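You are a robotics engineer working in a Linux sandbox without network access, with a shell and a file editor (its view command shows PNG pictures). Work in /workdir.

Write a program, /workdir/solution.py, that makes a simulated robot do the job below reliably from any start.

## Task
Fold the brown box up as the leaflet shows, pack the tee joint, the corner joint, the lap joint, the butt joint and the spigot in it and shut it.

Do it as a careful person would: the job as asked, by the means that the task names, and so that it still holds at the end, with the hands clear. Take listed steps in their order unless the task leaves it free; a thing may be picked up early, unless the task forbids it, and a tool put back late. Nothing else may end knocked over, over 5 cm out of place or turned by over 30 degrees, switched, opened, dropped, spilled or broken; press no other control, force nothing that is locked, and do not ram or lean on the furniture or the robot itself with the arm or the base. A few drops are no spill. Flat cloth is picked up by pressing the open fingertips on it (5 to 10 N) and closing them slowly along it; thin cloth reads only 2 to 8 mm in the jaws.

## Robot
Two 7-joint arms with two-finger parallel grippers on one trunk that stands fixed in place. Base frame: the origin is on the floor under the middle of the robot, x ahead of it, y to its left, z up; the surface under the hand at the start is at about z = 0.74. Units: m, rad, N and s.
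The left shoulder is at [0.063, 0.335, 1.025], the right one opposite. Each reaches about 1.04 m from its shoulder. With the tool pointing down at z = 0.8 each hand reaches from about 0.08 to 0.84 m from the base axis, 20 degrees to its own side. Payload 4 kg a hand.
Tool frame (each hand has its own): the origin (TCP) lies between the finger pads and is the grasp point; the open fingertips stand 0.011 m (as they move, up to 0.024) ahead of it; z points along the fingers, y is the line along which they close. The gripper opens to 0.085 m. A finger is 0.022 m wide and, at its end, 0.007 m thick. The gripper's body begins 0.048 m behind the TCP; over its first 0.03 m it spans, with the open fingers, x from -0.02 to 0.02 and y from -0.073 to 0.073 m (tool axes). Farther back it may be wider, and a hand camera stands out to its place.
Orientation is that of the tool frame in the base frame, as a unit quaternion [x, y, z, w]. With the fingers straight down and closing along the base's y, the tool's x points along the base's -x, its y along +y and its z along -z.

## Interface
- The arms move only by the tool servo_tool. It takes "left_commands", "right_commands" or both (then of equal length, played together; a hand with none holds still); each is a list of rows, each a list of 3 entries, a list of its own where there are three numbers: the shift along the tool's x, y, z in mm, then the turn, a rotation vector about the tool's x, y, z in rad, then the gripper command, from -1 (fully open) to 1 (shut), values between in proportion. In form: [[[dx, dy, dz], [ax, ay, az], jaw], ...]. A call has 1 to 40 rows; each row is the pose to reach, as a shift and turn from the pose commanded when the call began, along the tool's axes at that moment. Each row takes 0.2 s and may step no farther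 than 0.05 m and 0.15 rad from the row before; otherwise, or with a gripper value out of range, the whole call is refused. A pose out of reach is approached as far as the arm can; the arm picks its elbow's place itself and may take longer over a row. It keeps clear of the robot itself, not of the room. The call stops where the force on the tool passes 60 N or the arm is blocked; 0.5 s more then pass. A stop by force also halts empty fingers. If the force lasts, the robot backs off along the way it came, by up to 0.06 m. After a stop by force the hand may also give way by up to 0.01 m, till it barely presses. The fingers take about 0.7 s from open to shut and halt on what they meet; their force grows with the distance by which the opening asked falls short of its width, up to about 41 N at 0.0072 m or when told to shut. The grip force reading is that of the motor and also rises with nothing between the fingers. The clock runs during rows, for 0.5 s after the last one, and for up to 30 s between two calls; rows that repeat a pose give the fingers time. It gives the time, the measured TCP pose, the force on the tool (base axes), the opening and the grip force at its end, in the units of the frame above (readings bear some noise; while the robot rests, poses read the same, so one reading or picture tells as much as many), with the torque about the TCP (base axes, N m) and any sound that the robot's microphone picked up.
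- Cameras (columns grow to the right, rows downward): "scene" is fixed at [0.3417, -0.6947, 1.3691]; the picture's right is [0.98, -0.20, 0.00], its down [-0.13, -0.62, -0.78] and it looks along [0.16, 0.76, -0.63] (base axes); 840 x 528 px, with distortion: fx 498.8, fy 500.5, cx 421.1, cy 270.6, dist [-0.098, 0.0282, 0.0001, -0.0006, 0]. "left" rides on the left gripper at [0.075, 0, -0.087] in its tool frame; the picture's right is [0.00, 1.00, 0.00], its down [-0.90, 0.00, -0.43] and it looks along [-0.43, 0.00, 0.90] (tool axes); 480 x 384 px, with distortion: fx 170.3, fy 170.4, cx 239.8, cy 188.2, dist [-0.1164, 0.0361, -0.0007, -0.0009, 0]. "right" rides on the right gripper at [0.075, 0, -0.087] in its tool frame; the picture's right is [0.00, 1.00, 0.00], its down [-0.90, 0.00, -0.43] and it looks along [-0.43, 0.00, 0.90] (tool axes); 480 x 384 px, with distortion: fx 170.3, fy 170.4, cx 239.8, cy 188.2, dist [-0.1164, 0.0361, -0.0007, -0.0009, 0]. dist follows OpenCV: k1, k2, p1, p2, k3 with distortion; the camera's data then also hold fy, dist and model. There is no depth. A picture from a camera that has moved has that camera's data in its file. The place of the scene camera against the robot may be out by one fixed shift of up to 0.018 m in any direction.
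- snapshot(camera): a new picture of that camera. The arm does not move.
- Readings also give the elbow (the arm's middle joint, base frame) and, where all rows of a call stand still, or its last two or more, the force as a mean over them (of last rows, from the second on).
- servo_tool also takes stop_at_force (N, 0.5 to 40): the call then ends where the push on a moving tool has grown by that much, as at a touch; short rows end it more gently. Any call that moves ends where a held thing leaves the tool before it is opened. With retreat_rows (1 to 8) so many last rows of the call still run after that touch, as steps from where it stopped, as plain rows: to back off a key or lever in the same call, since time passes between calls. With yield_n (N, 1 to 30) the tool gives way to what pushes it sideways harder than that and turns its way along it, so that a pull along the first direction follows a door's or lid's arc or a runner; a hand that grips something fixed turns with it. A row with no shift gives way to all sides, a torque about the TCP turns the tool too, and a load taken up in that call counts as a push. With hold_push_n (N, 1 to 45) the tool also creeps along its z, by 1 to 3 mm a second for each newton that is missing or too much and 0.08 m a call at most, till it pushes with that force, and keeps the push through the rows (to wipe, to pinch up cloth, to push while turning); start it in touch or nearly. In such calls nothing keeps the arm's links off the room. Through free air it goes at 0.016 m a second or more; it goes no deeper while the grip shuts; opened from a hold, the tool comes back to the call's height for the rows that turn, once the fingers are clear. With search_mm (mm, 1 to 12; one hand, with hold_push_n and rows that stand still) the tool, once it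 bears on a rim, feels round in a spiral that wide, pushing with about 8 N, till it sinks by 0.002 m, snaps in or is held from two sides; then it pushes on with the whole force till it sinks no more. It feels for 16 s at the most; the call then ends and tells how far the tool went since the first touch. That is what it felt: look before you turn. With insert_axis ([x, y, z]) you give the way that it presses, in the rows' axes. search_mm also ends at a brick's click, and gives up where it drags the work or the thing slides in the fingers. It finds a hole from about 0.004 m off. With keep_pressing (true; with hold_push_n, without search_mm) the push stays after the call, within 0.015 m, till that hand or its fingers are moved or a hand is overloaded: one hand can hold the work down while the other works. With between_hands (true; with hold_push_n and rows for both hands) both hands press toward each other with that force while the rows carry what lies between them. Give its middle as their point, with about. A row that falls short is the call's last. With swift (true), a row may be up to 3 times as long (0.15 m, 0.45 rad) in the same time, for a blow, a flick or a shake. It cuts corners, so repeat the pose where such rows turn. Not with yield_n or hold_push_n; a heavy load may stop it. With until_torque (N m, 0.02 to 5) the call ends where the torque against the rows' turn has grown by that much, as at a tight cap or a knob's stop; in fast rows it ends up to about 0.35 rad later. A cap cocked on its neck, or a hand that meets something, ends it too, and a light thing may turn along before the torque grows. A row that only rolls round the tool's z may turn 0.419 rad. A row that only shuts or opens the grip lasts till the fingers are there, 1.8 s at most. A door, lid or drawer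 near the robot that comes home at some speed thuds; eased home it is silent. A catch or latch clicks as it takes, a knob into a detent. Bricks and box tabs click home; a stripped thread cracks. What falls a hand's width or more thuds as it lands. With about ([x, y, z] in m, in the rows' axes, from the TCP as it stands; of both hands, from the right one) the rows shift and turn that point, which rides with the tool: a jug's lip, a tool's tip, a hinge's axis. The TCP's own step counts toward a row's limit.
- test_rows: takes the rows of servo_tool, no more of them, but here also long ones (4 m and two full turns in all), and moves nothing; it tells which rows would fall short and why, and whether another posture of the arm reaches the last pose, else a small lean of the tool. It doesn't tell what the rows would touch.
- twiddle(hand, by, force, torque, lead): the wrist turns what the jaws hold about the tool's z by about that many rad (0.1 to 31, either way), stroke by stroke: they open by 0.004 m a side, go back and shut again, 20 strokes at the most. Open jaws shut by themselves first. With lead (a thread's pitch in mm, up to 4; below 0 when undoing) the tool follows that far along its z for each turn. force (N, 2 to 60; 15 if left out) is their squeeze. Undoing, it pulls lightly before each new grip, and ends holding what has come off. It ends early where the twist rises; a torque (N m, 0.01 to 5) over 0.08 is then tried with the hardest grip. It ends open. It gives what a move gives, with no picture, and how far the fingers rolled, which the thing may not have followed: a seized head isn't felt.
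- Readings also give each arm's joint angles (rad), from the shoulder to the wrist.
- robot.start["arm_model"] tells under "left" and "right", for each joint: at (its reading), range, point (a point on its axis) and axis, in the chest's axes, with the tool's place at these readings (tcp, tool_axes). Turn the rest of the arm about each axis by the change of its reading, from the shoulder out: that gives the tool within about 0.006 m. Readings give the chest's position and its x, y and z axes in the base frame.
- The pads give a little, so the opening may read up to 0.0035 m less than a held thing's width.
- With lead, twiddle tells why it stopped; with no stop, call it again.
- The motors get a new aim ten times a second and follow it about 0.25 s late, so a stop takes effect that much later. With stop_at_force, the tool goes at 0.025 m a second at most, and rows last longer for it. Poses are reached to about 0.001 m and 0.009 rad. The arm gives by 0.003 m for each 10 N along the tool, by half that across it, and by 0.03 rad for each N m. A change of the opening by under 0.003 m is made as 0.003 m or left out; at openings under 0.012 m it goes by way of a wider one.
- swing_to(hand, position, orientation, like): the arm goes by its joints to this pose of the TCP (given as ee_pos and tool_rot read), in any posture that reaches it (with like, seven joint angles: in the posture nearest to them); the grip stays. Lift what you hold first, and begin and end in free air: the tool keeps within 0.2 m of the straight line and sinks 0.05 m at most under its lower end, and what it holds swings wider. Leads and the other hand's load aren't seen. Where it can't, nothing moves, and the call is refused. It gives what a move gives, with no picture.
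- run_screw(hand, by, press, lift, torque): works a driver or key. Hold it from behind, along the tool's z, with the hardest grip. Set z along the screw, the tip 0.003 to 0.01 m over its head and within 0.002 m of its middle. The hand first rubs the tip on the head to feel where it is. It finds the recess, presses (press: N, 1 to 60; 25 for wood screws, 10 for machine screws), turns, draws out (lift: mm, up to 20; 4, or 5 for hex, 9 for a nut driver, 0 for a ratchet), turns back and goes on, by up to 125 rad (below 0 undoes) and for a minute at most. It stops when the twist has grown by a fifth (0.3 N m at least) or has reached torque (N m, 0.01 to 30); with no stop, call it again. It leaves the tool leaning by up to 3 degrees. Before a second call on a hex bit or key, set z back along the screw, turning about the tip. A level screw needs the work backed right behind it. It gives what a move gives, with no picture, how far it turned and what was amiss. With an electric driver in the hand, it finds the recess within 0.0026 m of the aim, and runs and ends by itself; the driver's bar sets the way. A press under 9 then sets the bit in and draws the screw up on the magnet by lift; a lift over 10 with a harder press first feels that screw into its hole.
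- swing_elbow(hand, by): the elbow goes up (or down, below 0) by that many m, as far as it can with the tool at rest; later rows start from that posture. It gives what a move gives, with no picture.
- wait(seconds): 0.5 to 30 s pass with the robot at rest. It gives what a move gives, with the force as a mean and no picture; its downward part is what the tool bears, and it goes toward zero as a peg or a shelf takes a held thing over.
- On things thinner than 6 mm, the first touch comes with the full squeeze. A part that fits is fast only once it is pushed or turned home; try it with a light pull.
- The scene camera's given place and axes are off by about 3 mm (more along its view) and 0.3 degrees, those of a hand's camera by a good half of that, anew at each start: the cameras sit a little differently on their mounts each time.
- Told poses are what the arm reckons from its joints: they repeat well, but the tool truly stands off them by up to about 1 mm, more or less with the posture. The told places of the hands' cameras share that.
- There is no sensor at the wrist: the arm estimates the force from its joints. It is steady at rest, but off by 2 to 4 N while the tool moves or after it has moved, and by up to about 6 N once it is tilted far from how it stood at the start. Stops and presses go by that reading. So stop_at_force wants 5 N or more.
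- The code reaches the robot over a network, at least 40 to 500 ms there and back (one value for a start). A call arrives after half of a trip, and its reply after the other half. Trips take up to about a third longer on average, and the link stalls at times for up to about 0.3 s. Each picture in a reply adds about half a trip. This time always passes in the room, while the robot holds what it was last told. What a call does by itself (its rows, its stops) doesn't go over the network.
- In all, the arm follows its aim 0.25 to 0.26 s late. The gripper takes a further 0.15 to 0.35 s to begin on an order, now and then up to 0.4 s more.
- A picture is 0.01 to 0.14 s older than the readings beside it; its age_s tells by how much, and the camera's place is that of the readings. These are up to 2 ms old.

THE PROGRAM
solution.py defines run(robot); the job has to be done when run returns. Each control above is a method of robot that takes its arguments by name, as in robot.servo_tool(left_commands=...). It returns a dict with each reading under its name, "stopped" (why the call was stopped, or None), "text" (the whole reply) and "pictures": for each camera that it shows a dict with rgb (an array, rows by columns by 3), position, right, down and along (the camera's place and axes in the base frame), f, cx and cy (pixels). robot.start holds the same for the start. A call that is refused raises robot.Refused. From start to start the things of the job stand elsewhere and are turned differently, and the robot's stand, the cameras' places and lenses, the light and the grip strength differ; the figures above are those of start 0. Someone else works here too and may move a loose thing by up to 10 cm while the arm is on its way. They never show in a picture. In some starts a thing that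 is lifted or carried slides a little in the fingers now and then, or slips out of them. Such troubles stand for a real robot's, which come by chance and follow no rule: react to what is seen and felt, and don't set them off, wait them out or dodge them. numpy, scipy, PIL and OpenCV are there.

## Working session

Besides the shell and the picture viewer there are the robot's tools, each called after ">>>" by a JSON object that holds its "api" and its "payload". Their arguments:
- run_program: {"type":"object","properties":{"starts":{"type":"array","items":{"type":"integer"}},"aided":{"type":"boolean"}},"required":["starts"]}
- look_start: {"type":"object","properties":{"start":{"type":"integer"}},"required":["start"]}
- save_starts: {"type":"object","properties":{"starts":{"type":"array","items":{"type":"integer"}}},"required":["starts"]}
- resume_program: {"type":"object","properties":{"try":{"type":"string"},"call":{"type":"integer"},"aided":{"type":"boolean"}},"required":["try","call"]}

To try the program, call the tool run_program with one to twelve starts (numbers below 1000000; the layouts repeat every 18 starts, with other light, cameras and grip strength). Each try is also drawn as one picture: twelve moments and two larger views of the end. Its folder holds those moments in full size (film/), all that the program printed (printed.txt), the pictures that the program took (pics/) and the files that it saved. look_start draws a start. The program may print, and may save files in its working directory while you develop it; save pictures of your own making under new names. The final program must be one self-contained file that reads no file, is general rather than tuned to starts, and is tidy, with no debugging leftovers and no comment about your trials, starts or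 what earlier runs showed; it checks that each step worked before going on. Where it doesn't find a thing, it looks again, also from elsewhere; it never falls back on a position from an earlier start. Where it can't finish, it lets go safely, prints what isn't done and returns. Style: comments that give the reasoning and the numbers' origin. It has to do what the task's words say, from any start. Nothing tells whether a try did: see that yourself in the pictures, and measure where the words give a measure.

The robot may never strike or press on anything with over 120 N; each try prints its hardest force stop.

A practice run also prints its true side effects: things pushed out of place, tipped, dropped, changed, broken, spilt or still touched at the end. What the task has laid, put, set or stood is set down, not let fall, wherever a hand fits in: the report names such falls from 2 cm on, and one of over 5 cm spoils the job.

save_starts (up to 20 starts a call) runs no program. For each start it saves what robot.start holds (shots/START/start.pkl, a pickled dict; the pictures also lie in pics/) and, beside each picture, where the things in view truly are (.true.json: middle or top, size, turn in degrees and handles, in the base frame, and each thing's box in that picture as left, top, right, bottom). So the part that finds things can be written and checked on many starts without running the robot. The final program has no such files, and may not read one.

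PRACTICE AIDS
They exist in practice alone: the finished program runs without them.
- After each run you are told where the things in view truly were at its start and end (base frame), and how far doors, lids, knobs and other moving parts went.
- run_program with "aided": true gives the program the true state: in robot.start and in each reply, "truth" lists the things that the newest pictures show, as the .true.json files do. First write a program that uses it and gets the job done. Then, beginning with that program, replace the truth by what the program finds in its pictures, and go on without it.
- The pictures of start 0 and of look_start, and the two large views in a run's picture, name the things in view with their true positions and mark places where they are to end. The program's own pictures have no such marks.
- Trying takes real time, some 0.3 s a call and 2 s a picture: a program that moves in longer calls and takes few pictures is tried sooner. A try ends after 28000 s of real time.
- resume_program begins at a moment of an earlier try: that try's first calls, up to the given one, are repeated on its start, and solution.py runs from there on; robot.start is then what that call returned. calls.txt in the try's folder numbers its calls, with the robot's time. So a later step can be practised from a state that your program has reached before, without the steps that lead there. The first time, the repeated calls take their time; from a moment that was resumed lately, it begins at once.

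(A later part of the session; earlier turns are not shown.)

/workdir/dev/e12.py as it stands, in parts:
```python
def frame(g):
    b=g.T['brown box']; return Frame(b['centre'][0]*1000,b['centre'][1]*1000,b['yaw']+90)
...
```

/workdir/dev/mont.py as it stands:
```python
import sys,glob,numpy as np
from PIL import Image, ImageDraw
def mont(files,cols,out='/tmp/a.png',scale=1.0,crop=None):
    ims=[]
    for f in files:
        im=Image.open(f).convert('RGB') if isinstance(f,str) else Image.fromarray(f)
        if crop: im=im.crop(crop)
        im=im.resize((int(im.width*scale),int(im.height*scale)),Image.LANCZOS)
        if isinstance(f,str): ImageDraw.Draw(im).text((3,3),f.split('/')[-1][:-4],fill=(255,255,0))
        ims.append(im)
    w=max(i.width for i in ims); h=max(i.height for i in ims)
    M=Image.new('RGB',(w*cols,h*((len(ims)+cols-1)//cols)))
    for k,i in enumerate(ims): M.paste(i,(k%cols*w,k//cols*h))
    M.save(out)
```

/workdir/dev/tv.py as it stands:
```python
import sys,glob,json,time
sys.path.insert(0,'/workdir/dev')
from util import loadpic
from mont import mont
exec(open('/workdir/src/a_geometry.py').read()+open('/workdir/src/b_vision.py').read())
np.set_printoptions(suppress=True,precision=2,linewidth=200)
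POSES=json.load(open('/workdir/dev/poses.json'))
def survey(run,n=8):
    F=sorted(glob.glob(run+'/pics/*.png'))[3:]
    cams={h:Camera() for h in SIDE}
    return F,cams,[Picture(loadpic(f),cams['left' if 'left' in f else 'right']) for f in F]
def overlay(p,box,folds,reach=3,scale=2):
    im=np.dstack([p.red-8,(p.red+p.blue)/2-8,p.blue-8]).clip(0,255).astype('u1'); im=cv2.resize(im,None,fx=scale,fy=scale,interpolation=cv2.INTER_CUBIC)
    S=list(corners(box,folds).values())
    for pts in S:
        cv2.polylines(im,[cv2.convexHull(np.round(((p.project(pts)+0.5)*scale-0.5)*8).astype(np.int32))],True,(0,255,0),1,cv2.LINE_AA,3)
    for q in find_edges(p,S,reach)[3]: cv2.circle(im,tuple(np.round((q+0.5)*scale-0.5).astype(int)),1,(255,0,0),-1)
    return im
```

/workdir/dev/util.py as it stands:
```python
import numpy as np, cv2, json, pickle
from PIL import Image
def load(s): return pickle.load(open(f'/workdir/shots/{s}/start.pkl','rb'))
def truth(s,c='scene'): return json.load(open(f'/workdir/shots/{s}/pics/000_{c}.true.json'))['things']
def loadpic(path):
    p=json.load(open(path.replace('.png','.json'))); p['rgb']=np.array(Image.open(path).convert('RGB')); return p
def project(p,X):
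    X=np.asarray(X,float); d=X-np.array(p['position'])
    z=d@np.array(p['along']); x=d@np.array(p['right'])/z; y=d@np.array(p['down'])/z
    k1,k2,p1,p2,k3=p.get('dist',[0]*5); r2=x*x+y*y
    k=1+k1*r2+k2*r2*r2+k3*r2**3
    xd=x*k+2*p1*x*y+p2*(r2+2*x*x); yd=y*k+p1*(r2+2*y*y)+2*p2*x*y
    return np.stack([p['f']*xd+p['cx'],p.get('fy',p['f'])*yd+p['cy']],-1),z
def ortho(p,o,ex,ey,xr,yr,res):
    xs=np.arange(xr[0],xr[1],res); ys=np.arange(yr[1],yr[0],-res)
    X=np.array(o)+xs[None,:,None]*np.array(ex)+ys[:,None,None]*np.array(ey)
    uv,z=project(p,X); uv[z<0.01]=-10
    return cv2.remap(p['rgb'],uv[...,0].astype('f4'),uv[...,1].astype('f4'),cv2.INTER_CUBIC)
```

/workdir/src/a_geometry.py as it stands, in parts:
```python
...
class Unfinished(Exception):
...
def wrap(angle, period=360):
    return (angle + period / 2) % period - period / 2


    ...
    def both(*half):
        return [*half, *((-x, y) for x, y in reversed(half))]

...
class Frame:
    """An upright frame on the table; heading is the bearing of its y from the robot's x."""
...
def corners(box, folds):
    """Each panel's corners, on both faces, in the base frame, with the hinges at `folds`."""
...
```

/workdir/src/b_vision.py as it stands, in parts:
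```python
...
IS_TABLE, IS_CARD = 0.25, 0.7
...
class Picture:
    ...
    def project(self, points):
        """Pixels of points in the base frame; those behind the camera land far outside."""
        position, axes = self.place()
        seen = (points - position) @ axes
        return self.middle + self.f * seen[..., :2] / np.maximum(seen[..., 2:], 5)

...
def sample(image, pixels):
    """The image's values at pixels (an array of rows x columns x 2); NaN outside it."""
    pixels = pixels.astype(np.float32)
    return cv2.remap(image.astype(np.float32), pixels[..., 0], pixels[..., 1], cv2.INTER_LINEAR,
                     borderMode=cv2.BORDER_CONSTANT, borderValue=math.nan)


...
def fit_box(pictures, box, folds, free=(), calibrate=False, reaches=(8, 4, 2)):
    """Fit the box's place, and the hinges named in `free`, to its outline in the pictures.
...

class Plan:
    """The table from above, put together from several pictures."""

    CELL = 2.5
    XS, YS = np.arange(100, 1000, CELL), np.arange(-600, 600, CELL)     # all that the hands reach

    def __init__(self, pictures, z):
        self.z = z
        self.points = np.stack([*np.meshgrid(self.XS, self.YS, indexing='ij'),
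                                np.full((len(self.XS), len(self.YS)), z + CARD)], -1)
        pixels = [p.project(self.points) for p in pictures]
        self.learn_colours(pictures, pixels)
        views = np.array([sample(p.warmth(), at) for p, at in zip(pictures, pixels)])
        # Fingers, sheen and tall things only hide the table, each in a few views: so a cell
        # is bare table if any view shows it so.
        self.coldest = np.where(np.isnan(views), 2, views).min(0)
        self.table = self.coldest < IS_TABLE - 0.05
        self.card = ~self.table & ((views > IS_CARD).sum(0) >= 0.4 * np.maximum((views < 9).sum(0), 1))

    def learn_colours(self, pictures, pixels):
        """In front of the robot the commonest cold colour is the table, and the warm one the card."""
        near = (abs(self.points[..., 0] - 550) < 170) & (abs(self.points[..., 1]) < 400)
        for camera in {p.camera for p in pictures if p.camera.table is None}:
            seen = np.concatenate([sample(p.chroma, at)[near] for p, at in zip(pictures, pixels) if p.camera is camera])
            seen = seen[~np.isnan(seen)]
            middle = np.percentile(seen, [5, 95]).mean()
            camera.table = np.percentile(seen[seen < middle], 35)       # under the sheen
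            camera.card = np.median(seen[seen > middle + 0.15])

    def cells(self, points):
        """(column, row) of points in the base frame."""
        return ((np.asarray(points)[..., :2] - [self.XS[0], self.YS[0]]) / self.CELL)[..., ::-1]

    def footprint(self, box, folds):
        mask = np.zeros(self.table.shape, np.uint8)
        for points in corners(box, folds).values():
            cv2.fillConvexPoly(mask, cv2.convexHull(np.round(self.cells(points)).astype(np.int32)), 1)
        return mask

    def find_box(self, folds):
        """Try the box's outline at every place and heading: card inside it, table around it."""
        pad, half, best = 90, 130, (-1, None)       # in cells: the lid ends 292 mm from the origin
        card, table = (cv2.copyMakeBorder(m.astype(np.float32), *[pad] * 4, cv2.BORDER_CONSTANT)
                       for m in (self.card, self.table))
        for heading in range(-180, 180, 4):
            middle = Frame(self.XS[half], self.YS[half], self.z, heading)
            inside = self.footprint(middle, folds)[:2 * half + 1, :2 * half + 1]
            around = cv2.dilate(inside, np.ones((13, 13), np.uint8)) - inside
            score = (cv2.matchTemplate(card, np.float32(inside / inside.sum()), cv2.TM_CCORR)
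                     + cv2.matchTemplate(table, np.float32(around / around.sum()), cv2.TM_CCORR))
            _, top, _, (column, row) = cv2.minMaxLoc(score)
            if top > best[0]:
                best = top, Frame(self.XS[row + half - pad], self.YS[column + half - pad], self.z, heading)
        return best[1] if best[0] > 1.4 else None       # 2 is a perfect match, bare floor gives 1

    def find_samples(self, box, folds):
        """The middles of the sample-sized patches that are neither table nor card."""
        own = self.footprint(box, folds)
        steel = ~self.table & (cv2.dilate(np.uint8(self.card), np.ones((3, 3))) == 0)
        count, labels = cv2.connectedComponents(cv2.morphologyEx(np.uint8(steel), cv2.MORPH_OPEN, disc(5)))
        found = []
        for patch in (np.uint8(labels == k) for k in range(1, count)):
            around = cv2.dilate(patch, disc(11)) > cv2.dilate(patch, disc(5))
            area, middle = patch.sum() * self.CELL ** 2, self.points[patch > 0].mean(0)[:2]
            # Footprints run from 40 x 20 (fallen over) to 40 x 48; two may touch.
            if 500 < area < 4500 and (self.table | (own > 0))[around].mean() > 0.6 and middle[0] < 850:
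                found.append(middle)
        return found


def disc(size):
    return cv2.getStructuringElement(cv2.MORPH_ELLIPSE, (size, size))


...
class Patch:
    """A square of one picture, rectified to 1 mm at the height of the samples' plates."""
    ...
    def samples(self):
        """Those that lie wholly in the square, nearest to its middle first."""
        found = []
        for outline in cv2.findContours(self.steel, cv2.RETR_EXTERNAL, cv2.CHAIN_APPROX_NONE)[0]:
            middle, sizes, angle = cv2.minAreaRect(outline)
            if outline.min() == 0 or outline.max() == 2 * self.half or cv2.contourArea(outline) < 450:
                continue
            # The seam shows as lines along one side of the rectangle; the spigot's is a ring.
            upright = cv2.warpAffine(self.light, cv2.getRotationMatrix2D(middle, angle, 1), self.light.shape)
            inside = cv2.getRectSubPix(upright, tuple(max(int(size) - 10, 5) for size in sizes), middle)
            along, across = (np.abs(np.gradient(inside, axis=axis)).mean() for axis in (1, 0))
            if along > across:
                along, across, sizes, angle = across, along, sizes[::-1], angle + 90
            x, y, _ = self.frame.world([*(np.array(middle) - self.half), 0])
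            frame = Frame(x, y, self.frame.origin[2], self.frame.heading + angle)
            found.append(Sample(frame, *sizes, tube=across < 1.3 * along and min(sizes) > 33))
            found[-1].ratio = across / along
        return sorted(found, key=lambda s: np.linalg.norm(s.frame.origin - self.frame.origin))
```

View /tmp/a.png

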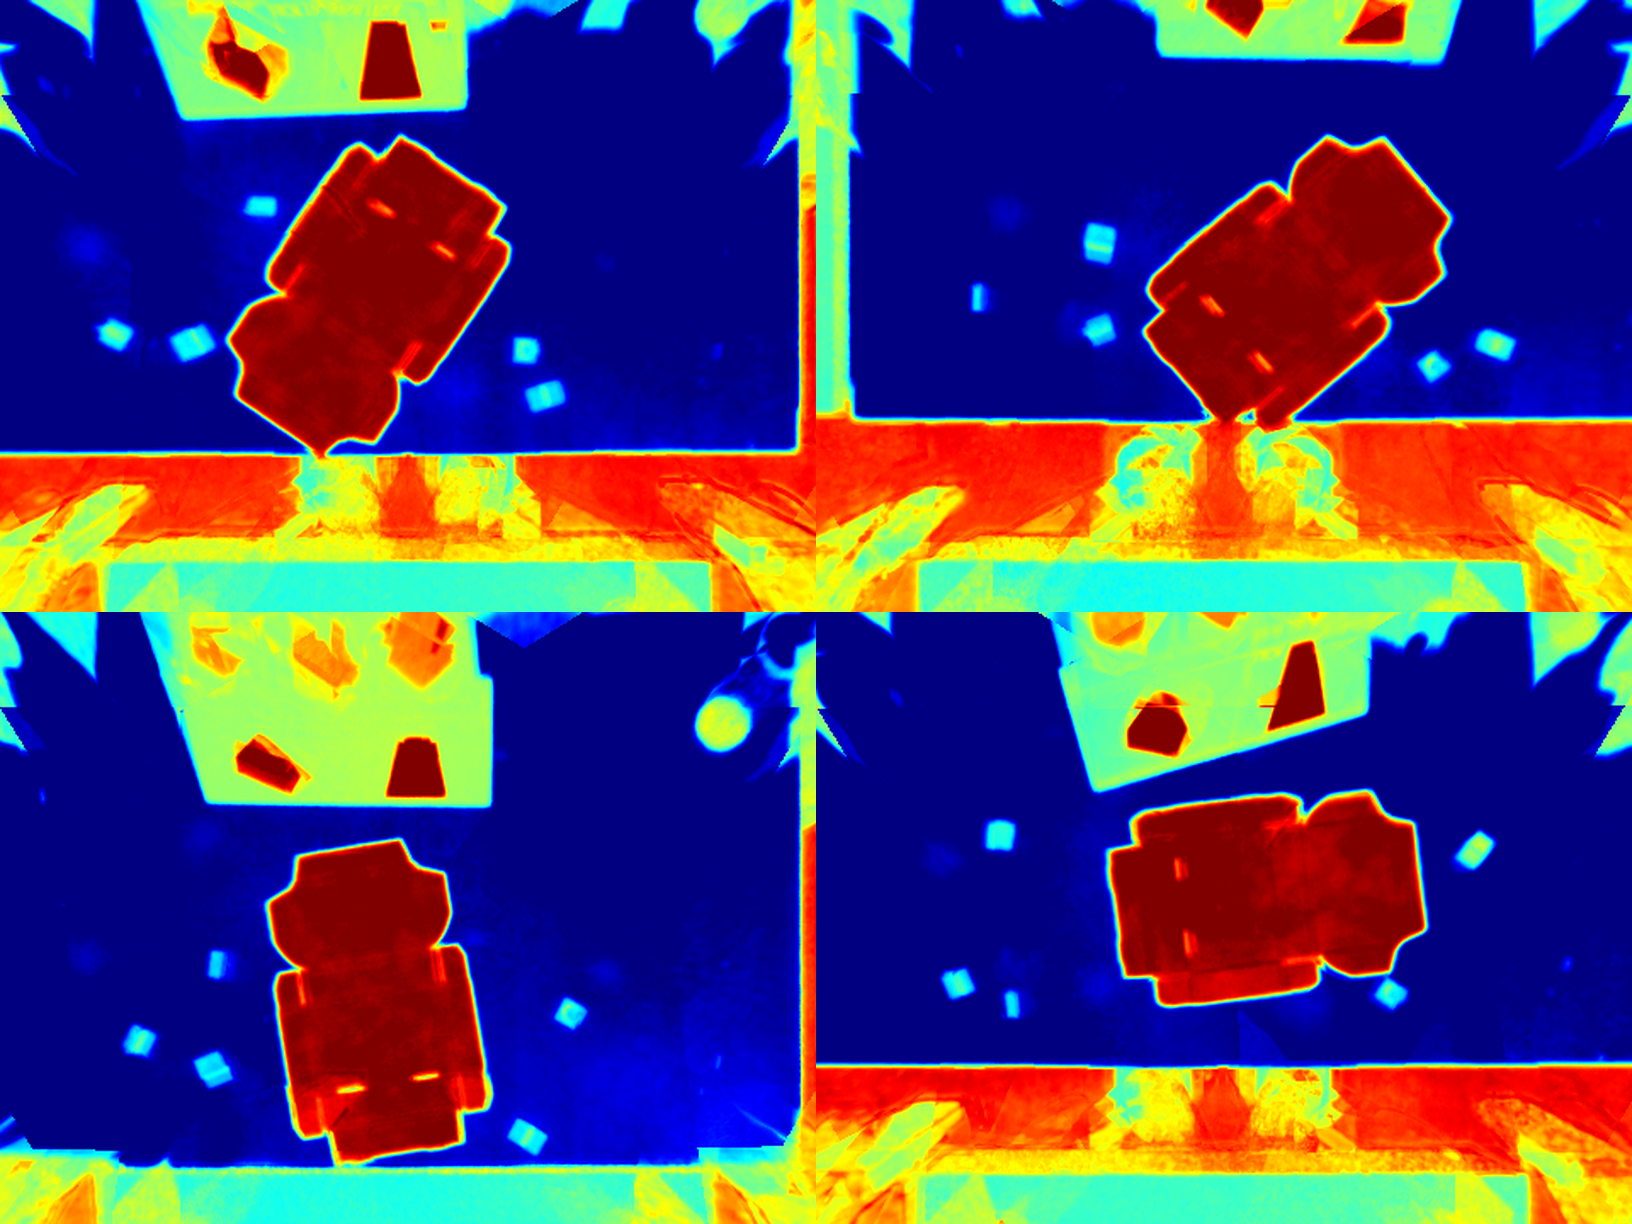

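```bash
cd /workdir; python3 - <<'E'
import re
s=open('src/b_vision.py').read()
a=s.index('class Plan:'); b=s.index('def disc(size):')
s=s[:a]+'''class Plan:
    """The table from above, put together from several pictures."""

    CELL = 2.5
    XS, YS = np.arange(100, 1000, CELL), np.arange(-600, 600, CELL)     # all that the hands reach

    def __init__(self, pictures, z):
        self.z = z
        self.points = np.stack([*np.meshgrid(self.XS, self.YS, indexing='ij'),
                                np.full((len(self.XS), len(self.YS)), z + 6)], -1)
        pixels = [p.project(self.points) for p in pictures]
        self.learn_colours(pictures, pixels)
        # Fingers, sheen and tall things hide the table in some views, and steel mirrors it in
        # one or two. The value a third of the way up from the coldest is proof against both.
        views = np.sort([sample(p.warmth(), at) for p, at in zip(pictures, pixels)], axis=0)
        third = np.isfinite(views).sum(0, keepdims=True) // 3
        warmth = np.take_along_axis(views, third, 0)[0]
        self.table, self.card = warmth < IS_TABLE - 0.05, warmth > IS_CARD

    def learn_colours(self, pictures, pixels):
        """In front of the robot the commonest cold colour is the table, and the warm one the card."""
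        near = (abs(self.points[..., 0] - 550) < 170) & (abs(self.points[..., 1]) < 400)
        for camera in {p.camera for p in pictures if p.camera.table is None}:
            seen = np.concatenate([sample(p.chroma, at)[near]
                                   for p, at in zip(pictures, pixels) if p.camera is camera])
            seen = seen[~np.isnan(seen)]
            middle = np.percentile(seen, [5, 95]).mean()
            camera.table = np.percentile(seen[seen < middle], 35)       # under the sheen
            camera.card = np.median(seen[seen > middle + 0.15])

    def cells(self, points):
        """(column, row) of points in the base frame."""
        return np.round((np.asarray(points)[..., 1::-1] - [self.YS[0], self.XS[0]]) / self.CELL).astype(np.int32)

    def footprint(self, box, folds, margin=0, below=math.inf):
        """The mask of the cells under the panels that stay `below` a height."""
        mask = np.zeros(self.table.shape, np.uint8)
        for points in corners(box, folds).values():
            if points[:, 2].max() - self.z < below:
                cv2.fillConvexPoly(mask, cv2.convexHull(self.cells(points)), 1)
        return self.grown(mask, margin)

    def grown(self, mask, margin):
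        return cv2.distanceTransform(np.uint8(mask == 0), cv2.DIST_L2, 5) * self.CELL <= margin

    def find_box(self, folds, headings):
        """Try the box's outline at every place and heading: card inside it, table around it."""
        pad, half, best = 90, 130, (-1, None)       # in cells: the lid ends 292 mm from the origin
        card, table = (cv2.copyMakeBorder(m.astype(np.float32), *[pad] * 4, cv2.BORDER_CONSTANT)
                       for m in (self.card, self.table))
        for heading in headings:
            middle = Frame(self.XS[half], self.YS[half], self.z, heading)
            inside = self.footprint(middle, folds, below=60)[:2 * half + 1, :2 * half + 1]
            around = self.grown(inside, 15) & ~inside
            score = (cv2.matchTemplate(card, np.float32(inside / inside.sum()), cv2.TM_CCORR)
                     + cv2.matchTemplate(table, np.float32(around / around.sum()), cv2.TM_CCORR))
            _, top, _, (column, row) = cv2.minMaxLoc(score)
            if top > best[0]:
                best = top, Frame(self.XS[row + half - pad], self.YS[column + half - pad], self.z, heading)
        return best[1] if best[0] > 1.4 else None       # 2 is a perfect match, bare floor gives 1

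    def sort_out(self, box, folds):
        """Tell the samples from the fixed things, and find the table's edge and the leaflet's."""
        own = self.footprint(box, folds, 8)
        steel = ~self.table & ~self.grown(self.card, 4)
        count, labels = cv2.connectedComponents(cv2.morphologyEx(np.uint8(steel), cv2.MORPH_OPEN, disc(4)))
        self.free, self.spots = self.table | own, []
        for patch in (labels == k for k in range(1, count)):
            around = self.grown(patch, 14) & ~self.grown(patch, 6)
            area, middle = patch.sum() * self.CELL ** 2, self.points[patch].mean(0)[:2]
            # The largest sample covers 40 x 48 mm; of the corner joint half may mirror the table.
            if 300 < area < 3200 and self.free[around].mean() > 0.7 and middle[0] < 850:
                self.spots.append(middle)
                self.free |= self.grown(patch, 10)
        self.free = cv2.morphologyEx(np.uint8(self.free), cv2.MORPH_CLOSE, disc(9)) > 0       # specks
        lane = (self.YS > -180) & (self.YS < 110)       # where the box will be folded
        self.edge = self.XS[np.argmax(self.table[:, abs(self.YS) < 450].mean(1) > 0.4)]
        blocked = ~self.free[:, lane].all(1) & (self.XS > self.edge + 250)
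        self.leaflet = self.XS[np.argmax(blocked)] if blocked.any() else self.XS[-1]


'''+s[b:]
s=s.replace("            found[-1].ratio = across / along\n","").replace("across < 1.3 * along","across < 1.2 * along")
open('src/b_vision.py','w').write(s)
E
cd dev; cat > t5.py <<'E'
from tv import *
V=[]
for s in (19,21,31,32):
    run='/workdir/runs/051_start%d'%s
    F,cams,A=survey(run); P=A[:8]; L=json.load(open(run+'/log.json'))
    t=time.process_time()
    plan=Plan(P,740); b=plan.find_box({},range(-180,180,4)); b1,_,n=fit_box(P,b,{},calibrate=True); plan=Plan(P,740); plan.sort_out(b1,{})
    print(s,'cpu %.1f'%(time.process_time()-t),b1.origin,b1.heading,n,[np.round(m) for m in plan.spots],plan.edge,plan.leaflet)
    V.append(np.dstack([plan.card*255,(~plan.table)*200,plan.free*255]).astype('u1')[::-1,::-1].copy())
    for p,(h,n,pos,rot) in list(zip(A,L['log']))[8:]:
        t=L['T'][n]; c=np.array(t['centre'])*1000
        S=Patch(p,Frame(c[0]+5,c[1]-4,740,0),60).samples()
        if not S: print('   ',n,'none'); continue
        q=S[0]; print('   %-12s'%n,(q.frame.origin-c)[:2],'ang %.0f'%wrap(q.frame.heading-90-t['yaw'],180),'size %.0f %.0f'%(q.width,q.length),q.tube)
mont(V,2,scale=1.2)
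E
python3 t5.py
```

```text
19 cpu 2.8 [611.08  29.44 740.  ] 145.4923069998734 1127 [array([ 417., -203.]), array([ 485., -173.]), array([496., 320.]), array([508., 435.]), array([699., 217.]), array([823., 590.])] 335.0 832.5
    tee joint none
   tee joint    [-3.98  1.43] ang 0 size 41 40 False
   corner joint [-0.27 -0.07] ang -0 size 41 34 False
   corner joint [-0.15  0.42] ang -1 size 42 30 False
   lap joint    [0.03 0.73] ang 0 size 43 51 False
   lap joint    [ 2.11 -0.06] ang -5 size 45 49 False
   butt joint   [1.1 0.2] ang 0 size 35 52 False
   butt joint   [2.33 0.29] ang -1 size 36 54 False
   spigot       [1.67 0.7 ] ang -90 size 37 37 True
   spigot       [-1.06  1.11] ang -89 size 37 38 True
21 cpu 3.1 [551.41 -69.21 740.  ] -49.30307018148443 965 [array([ 460., -310.]), array([ 494., -401.]), array([515., 185.]), array([563., 368.]), array([644., 185.]), array([ 829., -593.])] 385.0 915.0
   tee joint    [1.1  1.04] ang 0 size 43 39 False
   tee joint    [-1.1  -0.41] ang -0 size 43 40 False
   corner joint [ 0.  -0.5] ang 2 size 40 33 False
   corner joint [-2.5 -0.5] ang 2 size 41 33 False
   lap joint    [1.92 0.62] ang 2 size 43 50 False
   lap joint    [2.39 0.63] ang 1 size 44 55 False
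   butt joint   [ 0.65 -0.63] ang -0 size 34 53 False
   butt joint   [ 2.67 -0.07] ang 0 size 36 54 False
   spigot       [ 0.3 -0.4] ang -0 size 37 37 True
   spigot       [-2.72  0.23] ang 89 size 38 38 True
31 cpu 2.6 [367.71  39.19 740.  ] 9.411240735300334 1129 [array([ 225., -175.]), array([325., 290.]), array([368., 399.]), array([ 409., -240.]), array([482., 286.]), array([821., 591.])] 182.5 712.5
   tee joint    [ 0.7 -0.6] ang 0 size 42 39 False
   tee joint    [-0.3 -1.1] ang 0 size 42 39 False
   corner joint [ 0.37 -0.91] ang -0 size 40 33 False
   corner joint [-0.52 -0.14] ang -0 size 42 33 False
   lap joint    [ 1.34 -0.14] ang 1 size 42 49 False
   lap joint    [2.16 0.15] ang -1 size 44 53 False
   butt joint   [1.25 0.25] ang 0 size 34 52 False
   butt joint   [3.37 0.78] ang 0 size 35 53 False
   spigot       [1.3 0.4] ang 89 size 37 37 True
   spigot       [-1.3   0.36] ang -0 size 38 37 True
32 cpu 3.0 [576.96  -7.81 740.  ] -82.79712031379725 1121 [array([422., 316.]), array([ 438., -247.]), array([453., 395.]), array([ 650., -373.]), array([673., 335.])] 332.5 757.5
   tee joint    [1.1  1.77] ang -0 size 43 39 False
   tee joint    [0.06 1.86] ang -0 size 42 39 False
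   corner joint [ 0.49 -0.35] ang -0 size 41 33 False
   corner joint [-0.8  -1.07] ang 1 size 41 34 False
   lap joint    [-0.27  1.28] ang 0 size 43 50 False
   lap joint    [1.73 0.61] ang 1 size 48 49 False
   butt joint   [0.4  0.08] ang 0 size 35 53 False
   butt joint   [3.09 0.16] ang 0 size 36 55 False
   spigot       [ 1. -0.] ang 89 size 38 38 True
   spigot       [-2.04  0.28] ang -1 size 38 39 True
```

View /tmp/a.png

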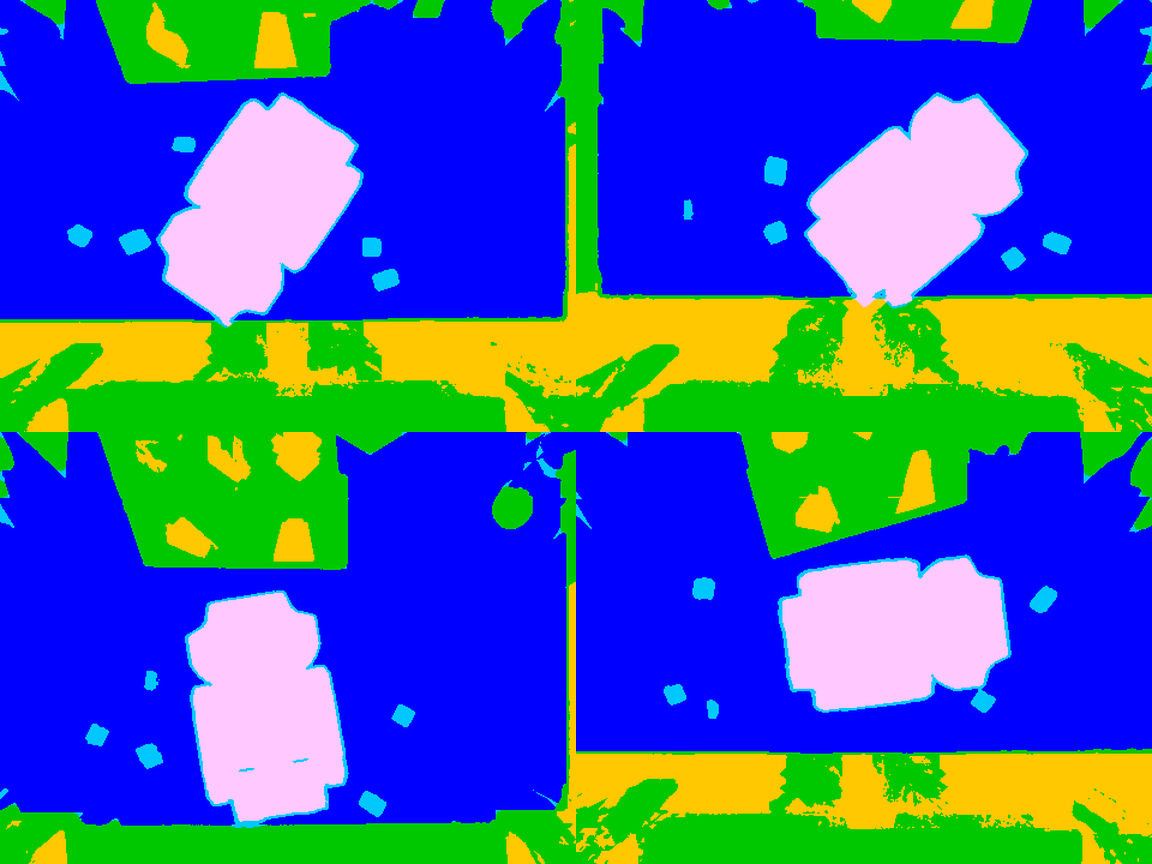

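```bash
cd /workdir; for r in 026 027 028 029 030 031 032 033; do echo "== $r"; ls runs/${r}_start0 | tr '\n' ' '; echo; cut -c1-190 runs/${r}_start0/printed.txt | tail -n 22; done
```

```text
== 026
calls.txt film film.png pics printed.txt solution.py 
push r err [  0.6 -12.3  -0.8] F [ -2.9 -19.9   5.6] w 42.3 
lifted r err [ 0.5 -8.5  1.9] F [  0.2 -13.4   8.4] w 42.0 
hold l err [ 5.1  8.1 18.2] F [ 5.4  3.9 38.1] w 0.0 
gap t=159 [0.451, 0.001, 0.741] -90.0  iw=10 wt=3 ls=92 lbe=89 lfe=89 rfe=89 rbe=92 rs=92
125 r err [-0.3 -0.9  0.8] F [-0.3  1.7 -0.2] w 39.9 
top t=163 [0.451, 0.001, 0.741] -90.0  iw=71 wt=16 ls=92 fw=10 lbe=89 rfe=89 lfe=89 rbe=92 rs=92
pinched r err [ 0.2 -5.1  2.6] F [-0.8 -6.8  5. ] w 3.3 
raised r err [-0.5 -3.3  5.8] F [ 0.6 -3.6 11.3] w 3.3 
raised t=169 [0.451, 0.001, 0.741] -90.0  iw=33 wt=10 ls=92 lbe=89 fw=78 lfe=89 rfe=89 rs=92 rbe=92
let go t=171 [0.451, 0.001, 0.741] -90.0  ls=92 lbe=89 iw=44 lfe=89 wt=9 fw=37 rfe=89 rbe=92 rs=92
horiz r err [-0.7 -0.3  2.7] F [-2.1 -0.5  3.1] w 0.0 
horiz t=177 [0.451, 0.001, 0.741] -90.0  iw=86 rfe=90 ls=92 wt=19 lbe=89 rs=92 fw=90 lfe=90 rbe=92
straddle l err [-0.1 -0.7 -0.3] F [-0.2 -1.7  0.7] w 85.2 
straddle t=180 [0.451, 0.001, 0.741] -90.0  lfe=90 ls=92 iw=86 rfe=90 wt=19 fw=90 rs=92 lbe=89 rbe=92
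== 027
calls.txt film film.png pics printed.txt solution.py 
down r err [-0.1  1.3  0.7] F [-0.1  0.7  4.2] w 0.0 
back l err [-0.  -0.2  0.3] F [ 0.3 -2.1  0.2] w 85.2 
down t=182 [0.451, 0.001, 0.741] -90.0  lfe=90 rfe=90 ls=92 iw=105 wt=21 rs=92 fw=90 lbe=89 rbe=92
down r err [-0.1  1.1  0.1] F [-1.7  4.1  3. ] w 0.0 
back l err [0.  0.  0.2] F [ 0.1 -1.9  0.5] w 85.2 
down t=184 [0.451, 0.0, 0.741] -90.0  lfe=90 rfe=90 ls=92 iw=125 rs=92 wt=21 fw=88 lbe=89 rbe=92
down r err [0.2 1.9 0.3] F [-0.6  3.6  4.1] w 0.0 
back l err [0.3 0.2 0.1] F [ 1.1 -0.5  1.1] w 85.2 
down t=185 [0.448, -0.002, 0.741] -93.0  rfe=90 lfe=90 ls=92 iw=135 rs=92 wt=19 fw=90 lbe=89 rbe=92
down r err [0.5 2.6 0. ] F [0.3 4.4 4. ] w 0.0 
back l err [0.  0.  0.1] F [ 0.5 -1.6  0.4] w 85.2 
down t=187 [0.443, -0.008, 0.741] -98.0  lfe=90 rfe=90 ls=92 iw=136 rs=92 wt=19 fw=90 lbe=89 rbe=92
14 l err [ 0.5 -1.5  0.2] F [ 1.5 -3.1  1.2] w 18.3 
14 t=190 [0.442, -0.005, 0.742] -95.0  lfe=90 rfe=90 wt=31 iw=133 fw=91 rs=92 ls=92 rbe=92 lbe=89
shut l err [ 0.4 -2.3  0.3] F [ 1.5 -3.7  4. ] w 11.1 
shut t=192 [0.446, -0.001, 0.743] -92.0 1 lfe=90 rfe=90 wt=50 iw=126 fw=91 rs=92 ls=92 rbe=92 lbe=89
top r err [-0.6  0.2 11.1] F [ 3.6 -2.1 27.7] w 0.0 
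top t=196 [0.451, 0.002, 0.742] -90.0  lfe=90 wt=58 rfe=90 iw=122 fw=91 ls=92 rs=92 lbe=89 rbe=92
free t=198 [0.449, 0.002, 0.742] -90.0  lfe=90 wt=42 iw=112 fw=88 ls=92 rfe=90 rs=92 lbe=89 rbe=92
end t=199 [0.46, 0.003, 0.742] -90.0  iw=79 wt=29 rfe=89 lfe=89 fw=52 rs=92 ls=92 rbe=92 lbe=88
== 028
calls.txt film film.png pics printed.txt solution.py 
left_grasp_force: 35.3
left_joint angles: [0.792, 0.674, 0.134, 1.939, -0.164, 0.543, -2.098]
left_elbow: [0.2479, 0.1458, 1.3527]
right_ee_pos: [0.3876, -0.0538, 0.8134]
right_tool_rot: [-0.705, 0.707, 0.037, 0.039]
right_contact_force: [-0.1, -3.5, 35.2]
right_mean force: [-0.33, -3.51, 35.24]
right_ft_torque: [-0.37, 0.56, 0.23]
right_gripper_width: 0.0
right_grasp_force: 32.5
right_joint angles: [0.661, 0.571, 0.035, 1.962, -0.199, 0.552, -2.039]
right_elbow: [0.243, -0.1951, 1.3789]
left joints allow a turn about the tool's z of: [6.283, -1.745]
chest position: [-0.0004, 0.0002, 1.0248]
chest axes: [[1.0, 0.0, 0.0004], [0.0, 1.0, 0.0], [-0.0004, 0.0, 1.0]]
16 l err [ 0.6 -0.4  0.2] F [ 0.9 -3.3 -2.3] w 15.6 
16 t=194 [0.449, -0.001, 0.742] -93.0  lfe=90 rfe=90 iw=98 wt=73 fw=89 ls=92 rs=92 rbe=92 lbe=88
shut l err [ 0.3 -0.5  0.5] F [ 0.5 -3.   1.9] w 9.9 
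shut t=196 [0.448, 0.0, 0.742] -93.0  lfe=90 rfe=90 iw=110 wt=70 fw=90 ls=92 rs=92 rbe=92 lbe=88
off top t=197 [0.452, 0.003, 0.742] -91.0  lfe=90 iw=110 wt=70 fw=90 ls=92 rfe=90 rs=92 lbe=88 rbe=92
free t=199 [0.457, 0.003, 0.742] -90.0  iw=102 fw=88 wt=54 ls=92 rfe=90 rs=92 lbe=88 rbe=92
end t=200 [0.47, 0.01, 0.741] -89.0  iw=72 wt=38 rfe=89 lfe=89 fw=52 ls=92 rs=92 lbe=88 rbe=92
== 029
calls.txt film film.png pics printed.txt solution.py 
horiz r err [-0.7  9.1  4. ] F [-0.2  0.8  0.5] w 0.0 
horiz t=188 [0.459, 0.001, 0.741] -86.0  rfe=89 lbe=89 iw=3 rs=91 rbe=92 ls=91 fw=44 wt=92 lfe=89
straddle l err [ -1.5  -4.8 -11.6] F [-3.2  1.4  9. ] w 85.2 
straddle t=192 [0.447, 0.004, 0.743] -86.0 1 lfe=94 ls=91 rs=91 rfe=88 fw=1 lbe=89 iw=4 rbe=92 wt=115 bw=-2
down r err [-0.2  9.3  5.2] F [-1.3  2.  -0.3] w 0.0 
down t=193 [0.447, 0.004, 0.743] -86.0 1 lfe=94 ls=91 rs=91 rfe=88 fw=1 rbe=92 lbe=89 iw=4 wt=115 bw=-2
down r err [-1.2  9.8  4.1] F [-2.1  2.3  1. ] w 0.0 
down t=195 [0.447, 0.004, 0.743] -86.0 1 lfe=94 rfe=88 ls=91 rs=91 fw=1 lbe=89 rbe=92 iw=4 wt=115 bw=-2
11 l err [-2.   2.5 -4.8] F [-5.5 10.5 25.5] w 11.1 
11 t=198 [0.447, 0.004, 0.742] -86.0  lfe=107 rfe=88 rs=91 ls=91 iw=5 wt=124 rbe=92 lbe=89
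top r err [-0.6  9.7  3.9] F [-1.4  1.9  0.6] w 0.0 
top t=202 [0.447, 0.004, 0.742] -86.0  lfe=107 rfe=88 ls=91 iw=5 rs=91 wt=124 lbe=89 rbe=92
shut l err [-1.  -4.6 -3.2] F [-5.8  1.4 29.2] w 6.9 
shut t=204 [0.447, 0.004, 0.742] -86.0  lfe=98 rfe=88 iw=5 fw=-2 ls=90 rs=91 wt=120 rbe=92 lbe=89
free t=207 [0.446, 0.004, 0.742] -86.0  lfe=103 ls=90 iw=5 wt=120 rfe=88 lbe=89 rs=91 rbe=92
end t=208 [0.446, 0.004, 0.742] -86.0  lfe=89 iw=3 rfe=88 ls=90 fw=12 wt=91 rs=91 lbe=89 rbe=92
== 030
calls.txt film film.png pics printed.txt solution.py 
free r err [0.1 8.1 2.2] F [-1.4  1.9  0. ] w 0.0 
free r err [ 0.1 -0.4 -0.1] F [ 0.1  2.9 -0.3] w 0.0 
hooked r err [-2.2 -5.1 16.5] F [  2.6 -15.1  36.7] w 0.0 
hooked t=189 [0.456, 0.002, 0.741] -87.0  rfe=100 iw=27 wt=86 lbe=89 fw=69 rs=91 rbe=92 ls=92 lfe=100
free l err [ -0.2  -9.5 -16.8] F [-0.1 -0.5  1.9] w 85.2 
straddle l err [-1.2 -3.9 -0.9] F [-2.8 -8.4  2.6] w 85.5 
straddle t=193 [0.462, -0.001, 0.741] -91.0  lfe=111 rfe=112 iw=30 ls=92 wt=83 fw=73 rs=92 lbe=89 rbe=92
down r err [-2.   4.  26.8] F [ 3.2 -5.1 52.8] w 0.0 
down t=194 [0.462, -0.001, 0.741] -91.0  lfe=112 rfe=112 iw=29 ls=92 wt=83 fw=73 rs=92 lbe=89 rbe=92
28 l err [-1.3  2.8 -7.6] F [  1.4   6.  -11.9] w 56.7 
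28 t=197 [0.457, 0.003, 0.742] -88.0 1 lfe=112 rfe=112 iw=29 fw=74 wt=83 ls=92 rs=92 rbe=92 lbe=89
top r err [-1.5  0.4  7.9] F [ 1.  -0.4 16.4] w 0.0 
top t=200 [0.463, 0.004, 0.746] -87.0 3 lfe=89 rfe=89 iw=23 wt=88 fw=66 ls=92 rs=92 lbe=89 rbe=92
13 l err [-1.   3.7 -3.2] F [-0.1  5.1 -5.7] w 56.1 
13 t=202 [0.46, 0.006, 0.747] -86.0 3 lfe=89 rfe=89 iw=20 wt=91 fw=66 ls=92 rs=92 lbe=89 rbe=92
shut l err [-1.   4.3 -2.3] F [ 0.   5.8 -5.5] w 56.1 
shut t=204 [0.46, 0.006, 0.747] -86.0 3 lfe=89 rfe=89 iw=20 wt=91 fw=66 ls=92 rs=92 lbe=89 rbe=92
free t=208 [0.452, 0.004, 0.749] -87.0 3 lfe=89 fw=66 iw=20 wt=90 ls=92 rfe=89 rs=92 lbe=89 rbe=92
end t=209 [0.452, 0.026, 0.81] -85.0 21 lfe=89 iw=20 fw=57 wt=93 rfe=89 ls=92 rs=92 lbe=88 rbe=92 bw=2
== 031
calls.txt film film.png pics printed.txt solution.py 
top t=196 [0.449, -0.001, 0.741] -93.0  lfe=90 rfe=90 iw=98 wt=74 fw=89 ls=92 rs=92 rbe=92 lbe=88
dwell t=202 [0.449, 0.0, 0.741] -93.0  lfe=90 rfe=90 iw=98 wt=74 fw=89 ls=92 rs=92 rbe=92 lbe=88
13 l err [-0.4  0.2  0. ] F [ 3.1 -1.1 -0.6] w 15.6 
top r err [-0.4  0.2  7.9] F [ 2.9 -0.2 43.8] w 0.0 
13 t=204 [0.449, 0.0, 0.741] -93.0  lfe=90 rfe=90 iw=98 wt=74 fw=89 ls=92 rs=92 rbe=92 lbe=88
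10 l err [-0.4  0.1  0.1] F [ 3.1 -0.9 -0.5] w 15.3 
top r err [-0.5  0.3  7.9] F [ 2.7 -0.2 43.8] w 0.0 
10 t=206 [0.449, 0.0, 0.741] -93.0  rfe=90 iw=99 wt=73 fw=89 ls=92 rs=92 rbe=92 lbe=88
16 l err [-0.7  0.1  0. ] F [-0.4 -1.1  0.7] w 15.9 
top r err [-0.5  0.3  7.9] F [ 2.6 -0.1 43.4] w 0.0 
16 t=208 [0.449, 0.0, 0.741] -93.0  lfe=90 rfe=90 iw=98 wt=74 fw=89 ls=92 rs=92 rbe=92 lbe=88
0 l err [-0.5 -2.   0.2] F [-1.  -2.4  1.5] w 9.9 
top r err [-0.9  1.   8.1] F [ 3.   0.8 43.5] w 0.0 
0 t=210 [0.449, 0.0, 0.742] -93.0  lfe=90 rfe=90 iw=110 wt=71 fw=90 ls=92 rs=92 rbe=92 lbe=88
16 l err [-1.  -0.1 -0.2] F [-0.6 -0.9  1.7] w 16.5 
top r err [-0.8  0.9  8.2] F [ 2.8  0.3 43.8] w 0.0 
16 t=212 [0.449, 0.0, 0.741] -93.0  lfe=90 rfe=90 iw=108 wt=70 fw=90 ls=92 rs=92 rbe=92 lbe=88
0 l err [-0.6 -2.4  0.2] F [ 0.3 -4.2  1.7] w 9.6 
top r err [-1.   1.1  8.2] F [ 2.6  0.7 43.4] w 0.0 
0 t=214 [0.449, 0.0, 0.741] -93.0  lfe=90 rfe=90 iw=110 wt=70 fw=90 ls=92 rs=92 rbe=92 lbe=88
off top t=216 [0.455, 0.003, 0.742] -90.0  lfe=90 iw=110 wt=70 fw=90 ls=92 rfe=90 rs=92 lbe=88 rbe=92
free t=218 [0.452, 0.004, 0.741] -90.0  iw=101 wt=58 fw=88 ls=92 rfe=90 rs=92 lbe=88 rbe=92
== 032
calls.txt film film.png pics printed.txt solution.py 
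0 l err [-0.3 -2.5  0.4] F [-0.9 -6.4  1.9] w 9.6 
0 t=196 [0.449, -0.001, 0.742] -93.0  lfe=90 iw=110 wt=70 fw=90 ls=92 rs=92 rbe=92 lbe=88
down l err [-0.4 -2.5  7.4] F [-3.8 -8.9 14.2] w 9.6 
top r err [-0.   0.6  0.4] F [ 0.7  4.1 27.4] w 0.0 
down t=198 [0.449, 0.0, 0.742] -93.0  lfe=90 iw=110 wt=70 fw=90 ls=92 rs=92 rbe=92 lbe=88
down l err [-0.3 -2.4 14.3] F [ -5.9 -11.7  28.9] w 9.6 
top r err [-0.   0.6  0.4] F [ 0.7  4.4 27.1] w 0.0 
down t=200 [0.449, -0.001, 0.742] -93.0  lfe=90 iw=110 wt=70 fw=90 ls=92 rs=92 rbe=92 lbe=88
down l err [-0.2 -2.3 20.9] F [ -8.3 -15.4  44.3] w 9.6 
top r err [0.1 0.7 0.3] F [ 0.7  4.8 26.6] w 0.0 
down t=201 [0.449, -0.001, 0.742] -93.0  lfe=90 iw=109 wt=71 fw=90 ls=92 rs=92 rbe=92 lbe=88
off top t=204 [0.452, 0.001, 0.741] -91.0  lfe=90 iw=110 wt=70 fw=90 ls=92 rs=92 lbe=88 rbe=92
free t=206 [0.45, 0.002, 0.741] -90.0  iw=102 wt=55 fw=88 ls=92 rs=92 lbe=88 rbe=92
== 033
calls.txt film film.png pics printed.txt solution.py 
0 l err [-0.3 -2.5  0.4] F [-1.2 -6.2  1.1] w 9.6 g 41 
top r err [-0.1  0.7 10.3] F [ 4.8  0.6 47.3] w 0.0 g 32 
0 t=198 [0.449, 0.0, 0.741] -93.0  lfe=90 iw=110.1 wt=70.0 fw=90.0 ls=92 rs=92 rbe=92 lbe=88
6 l err [-0.5 -2.4  0.4] F [-2.1 -2.7  0.1] w 9.6 g 14 
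6 t=200 [0.449, 0.0, 0.741] -93.0  lfe=90 iw=109.1 wt=71.0 fw=89.9 ls=92 rs=92 rbe=92 lbe=88
EXTRA {'heard': 'click, click'}
TEXT heard: click, click
9 l err [-0.2 -2.1  0.2] F [-0.4 -1.3  0.1] w 18.3 g 0 
9 t=204 [0.449, 0.0, 0.742] -93.0  wt=94.6 fw=89.9 iw=85.9 ls=92 rs=92 rbe=92 lbe=88
10 l err [-0.3 -2.6  0.1] F [-0.  -3.3  0.5] w 9.9 g 3 
10 t=206 [0.449, 0.0, 0.742] -93.0  lfe=90 wt=94.6 fw=89.8 iw=85.9 rs=92 ls=92 rbe=92 lbe=88
11 l err [-0.6 -2.7 -0.2] F [-0.5  0.4  0.5] w 11.1 g 0 
11 t=209 [0.449, 0.0, 0.742] -93.0  lfe=90 wt=95.0 fw=89.6 iw=85.5 ls=92 rs=92 rbe=92 lbe=88
12.5 l err [-0.6 -2.7 -0.1] F [-0.5  0.3  0.5] w 11.1 g 0 
12.5 t=211 [0.449, 0.0, 0.742] -93.0  lfe=90 wt=95.0 fw=89.6 iw=85.5 ls=92 rs=92 rbe=92 lbe=88
top r err [-0.3  1.4  7.5] F [ 3.4  1.9 42.3] w 0.0 g 33 
off top t=212 [0.446, -0.003, 0.742] -95.0  lfe=90 wt=93.4 fw=89.5 iw=85.8 ls=92 rs=92 lbe=88 rbe=92
free t=214 [0.446, -0.003, 0.742] -95.0  lfe=90 wt=93.4 fw=89.4 iw=85.8 ls=92 rs=92 lbe=88 rbe=92
```

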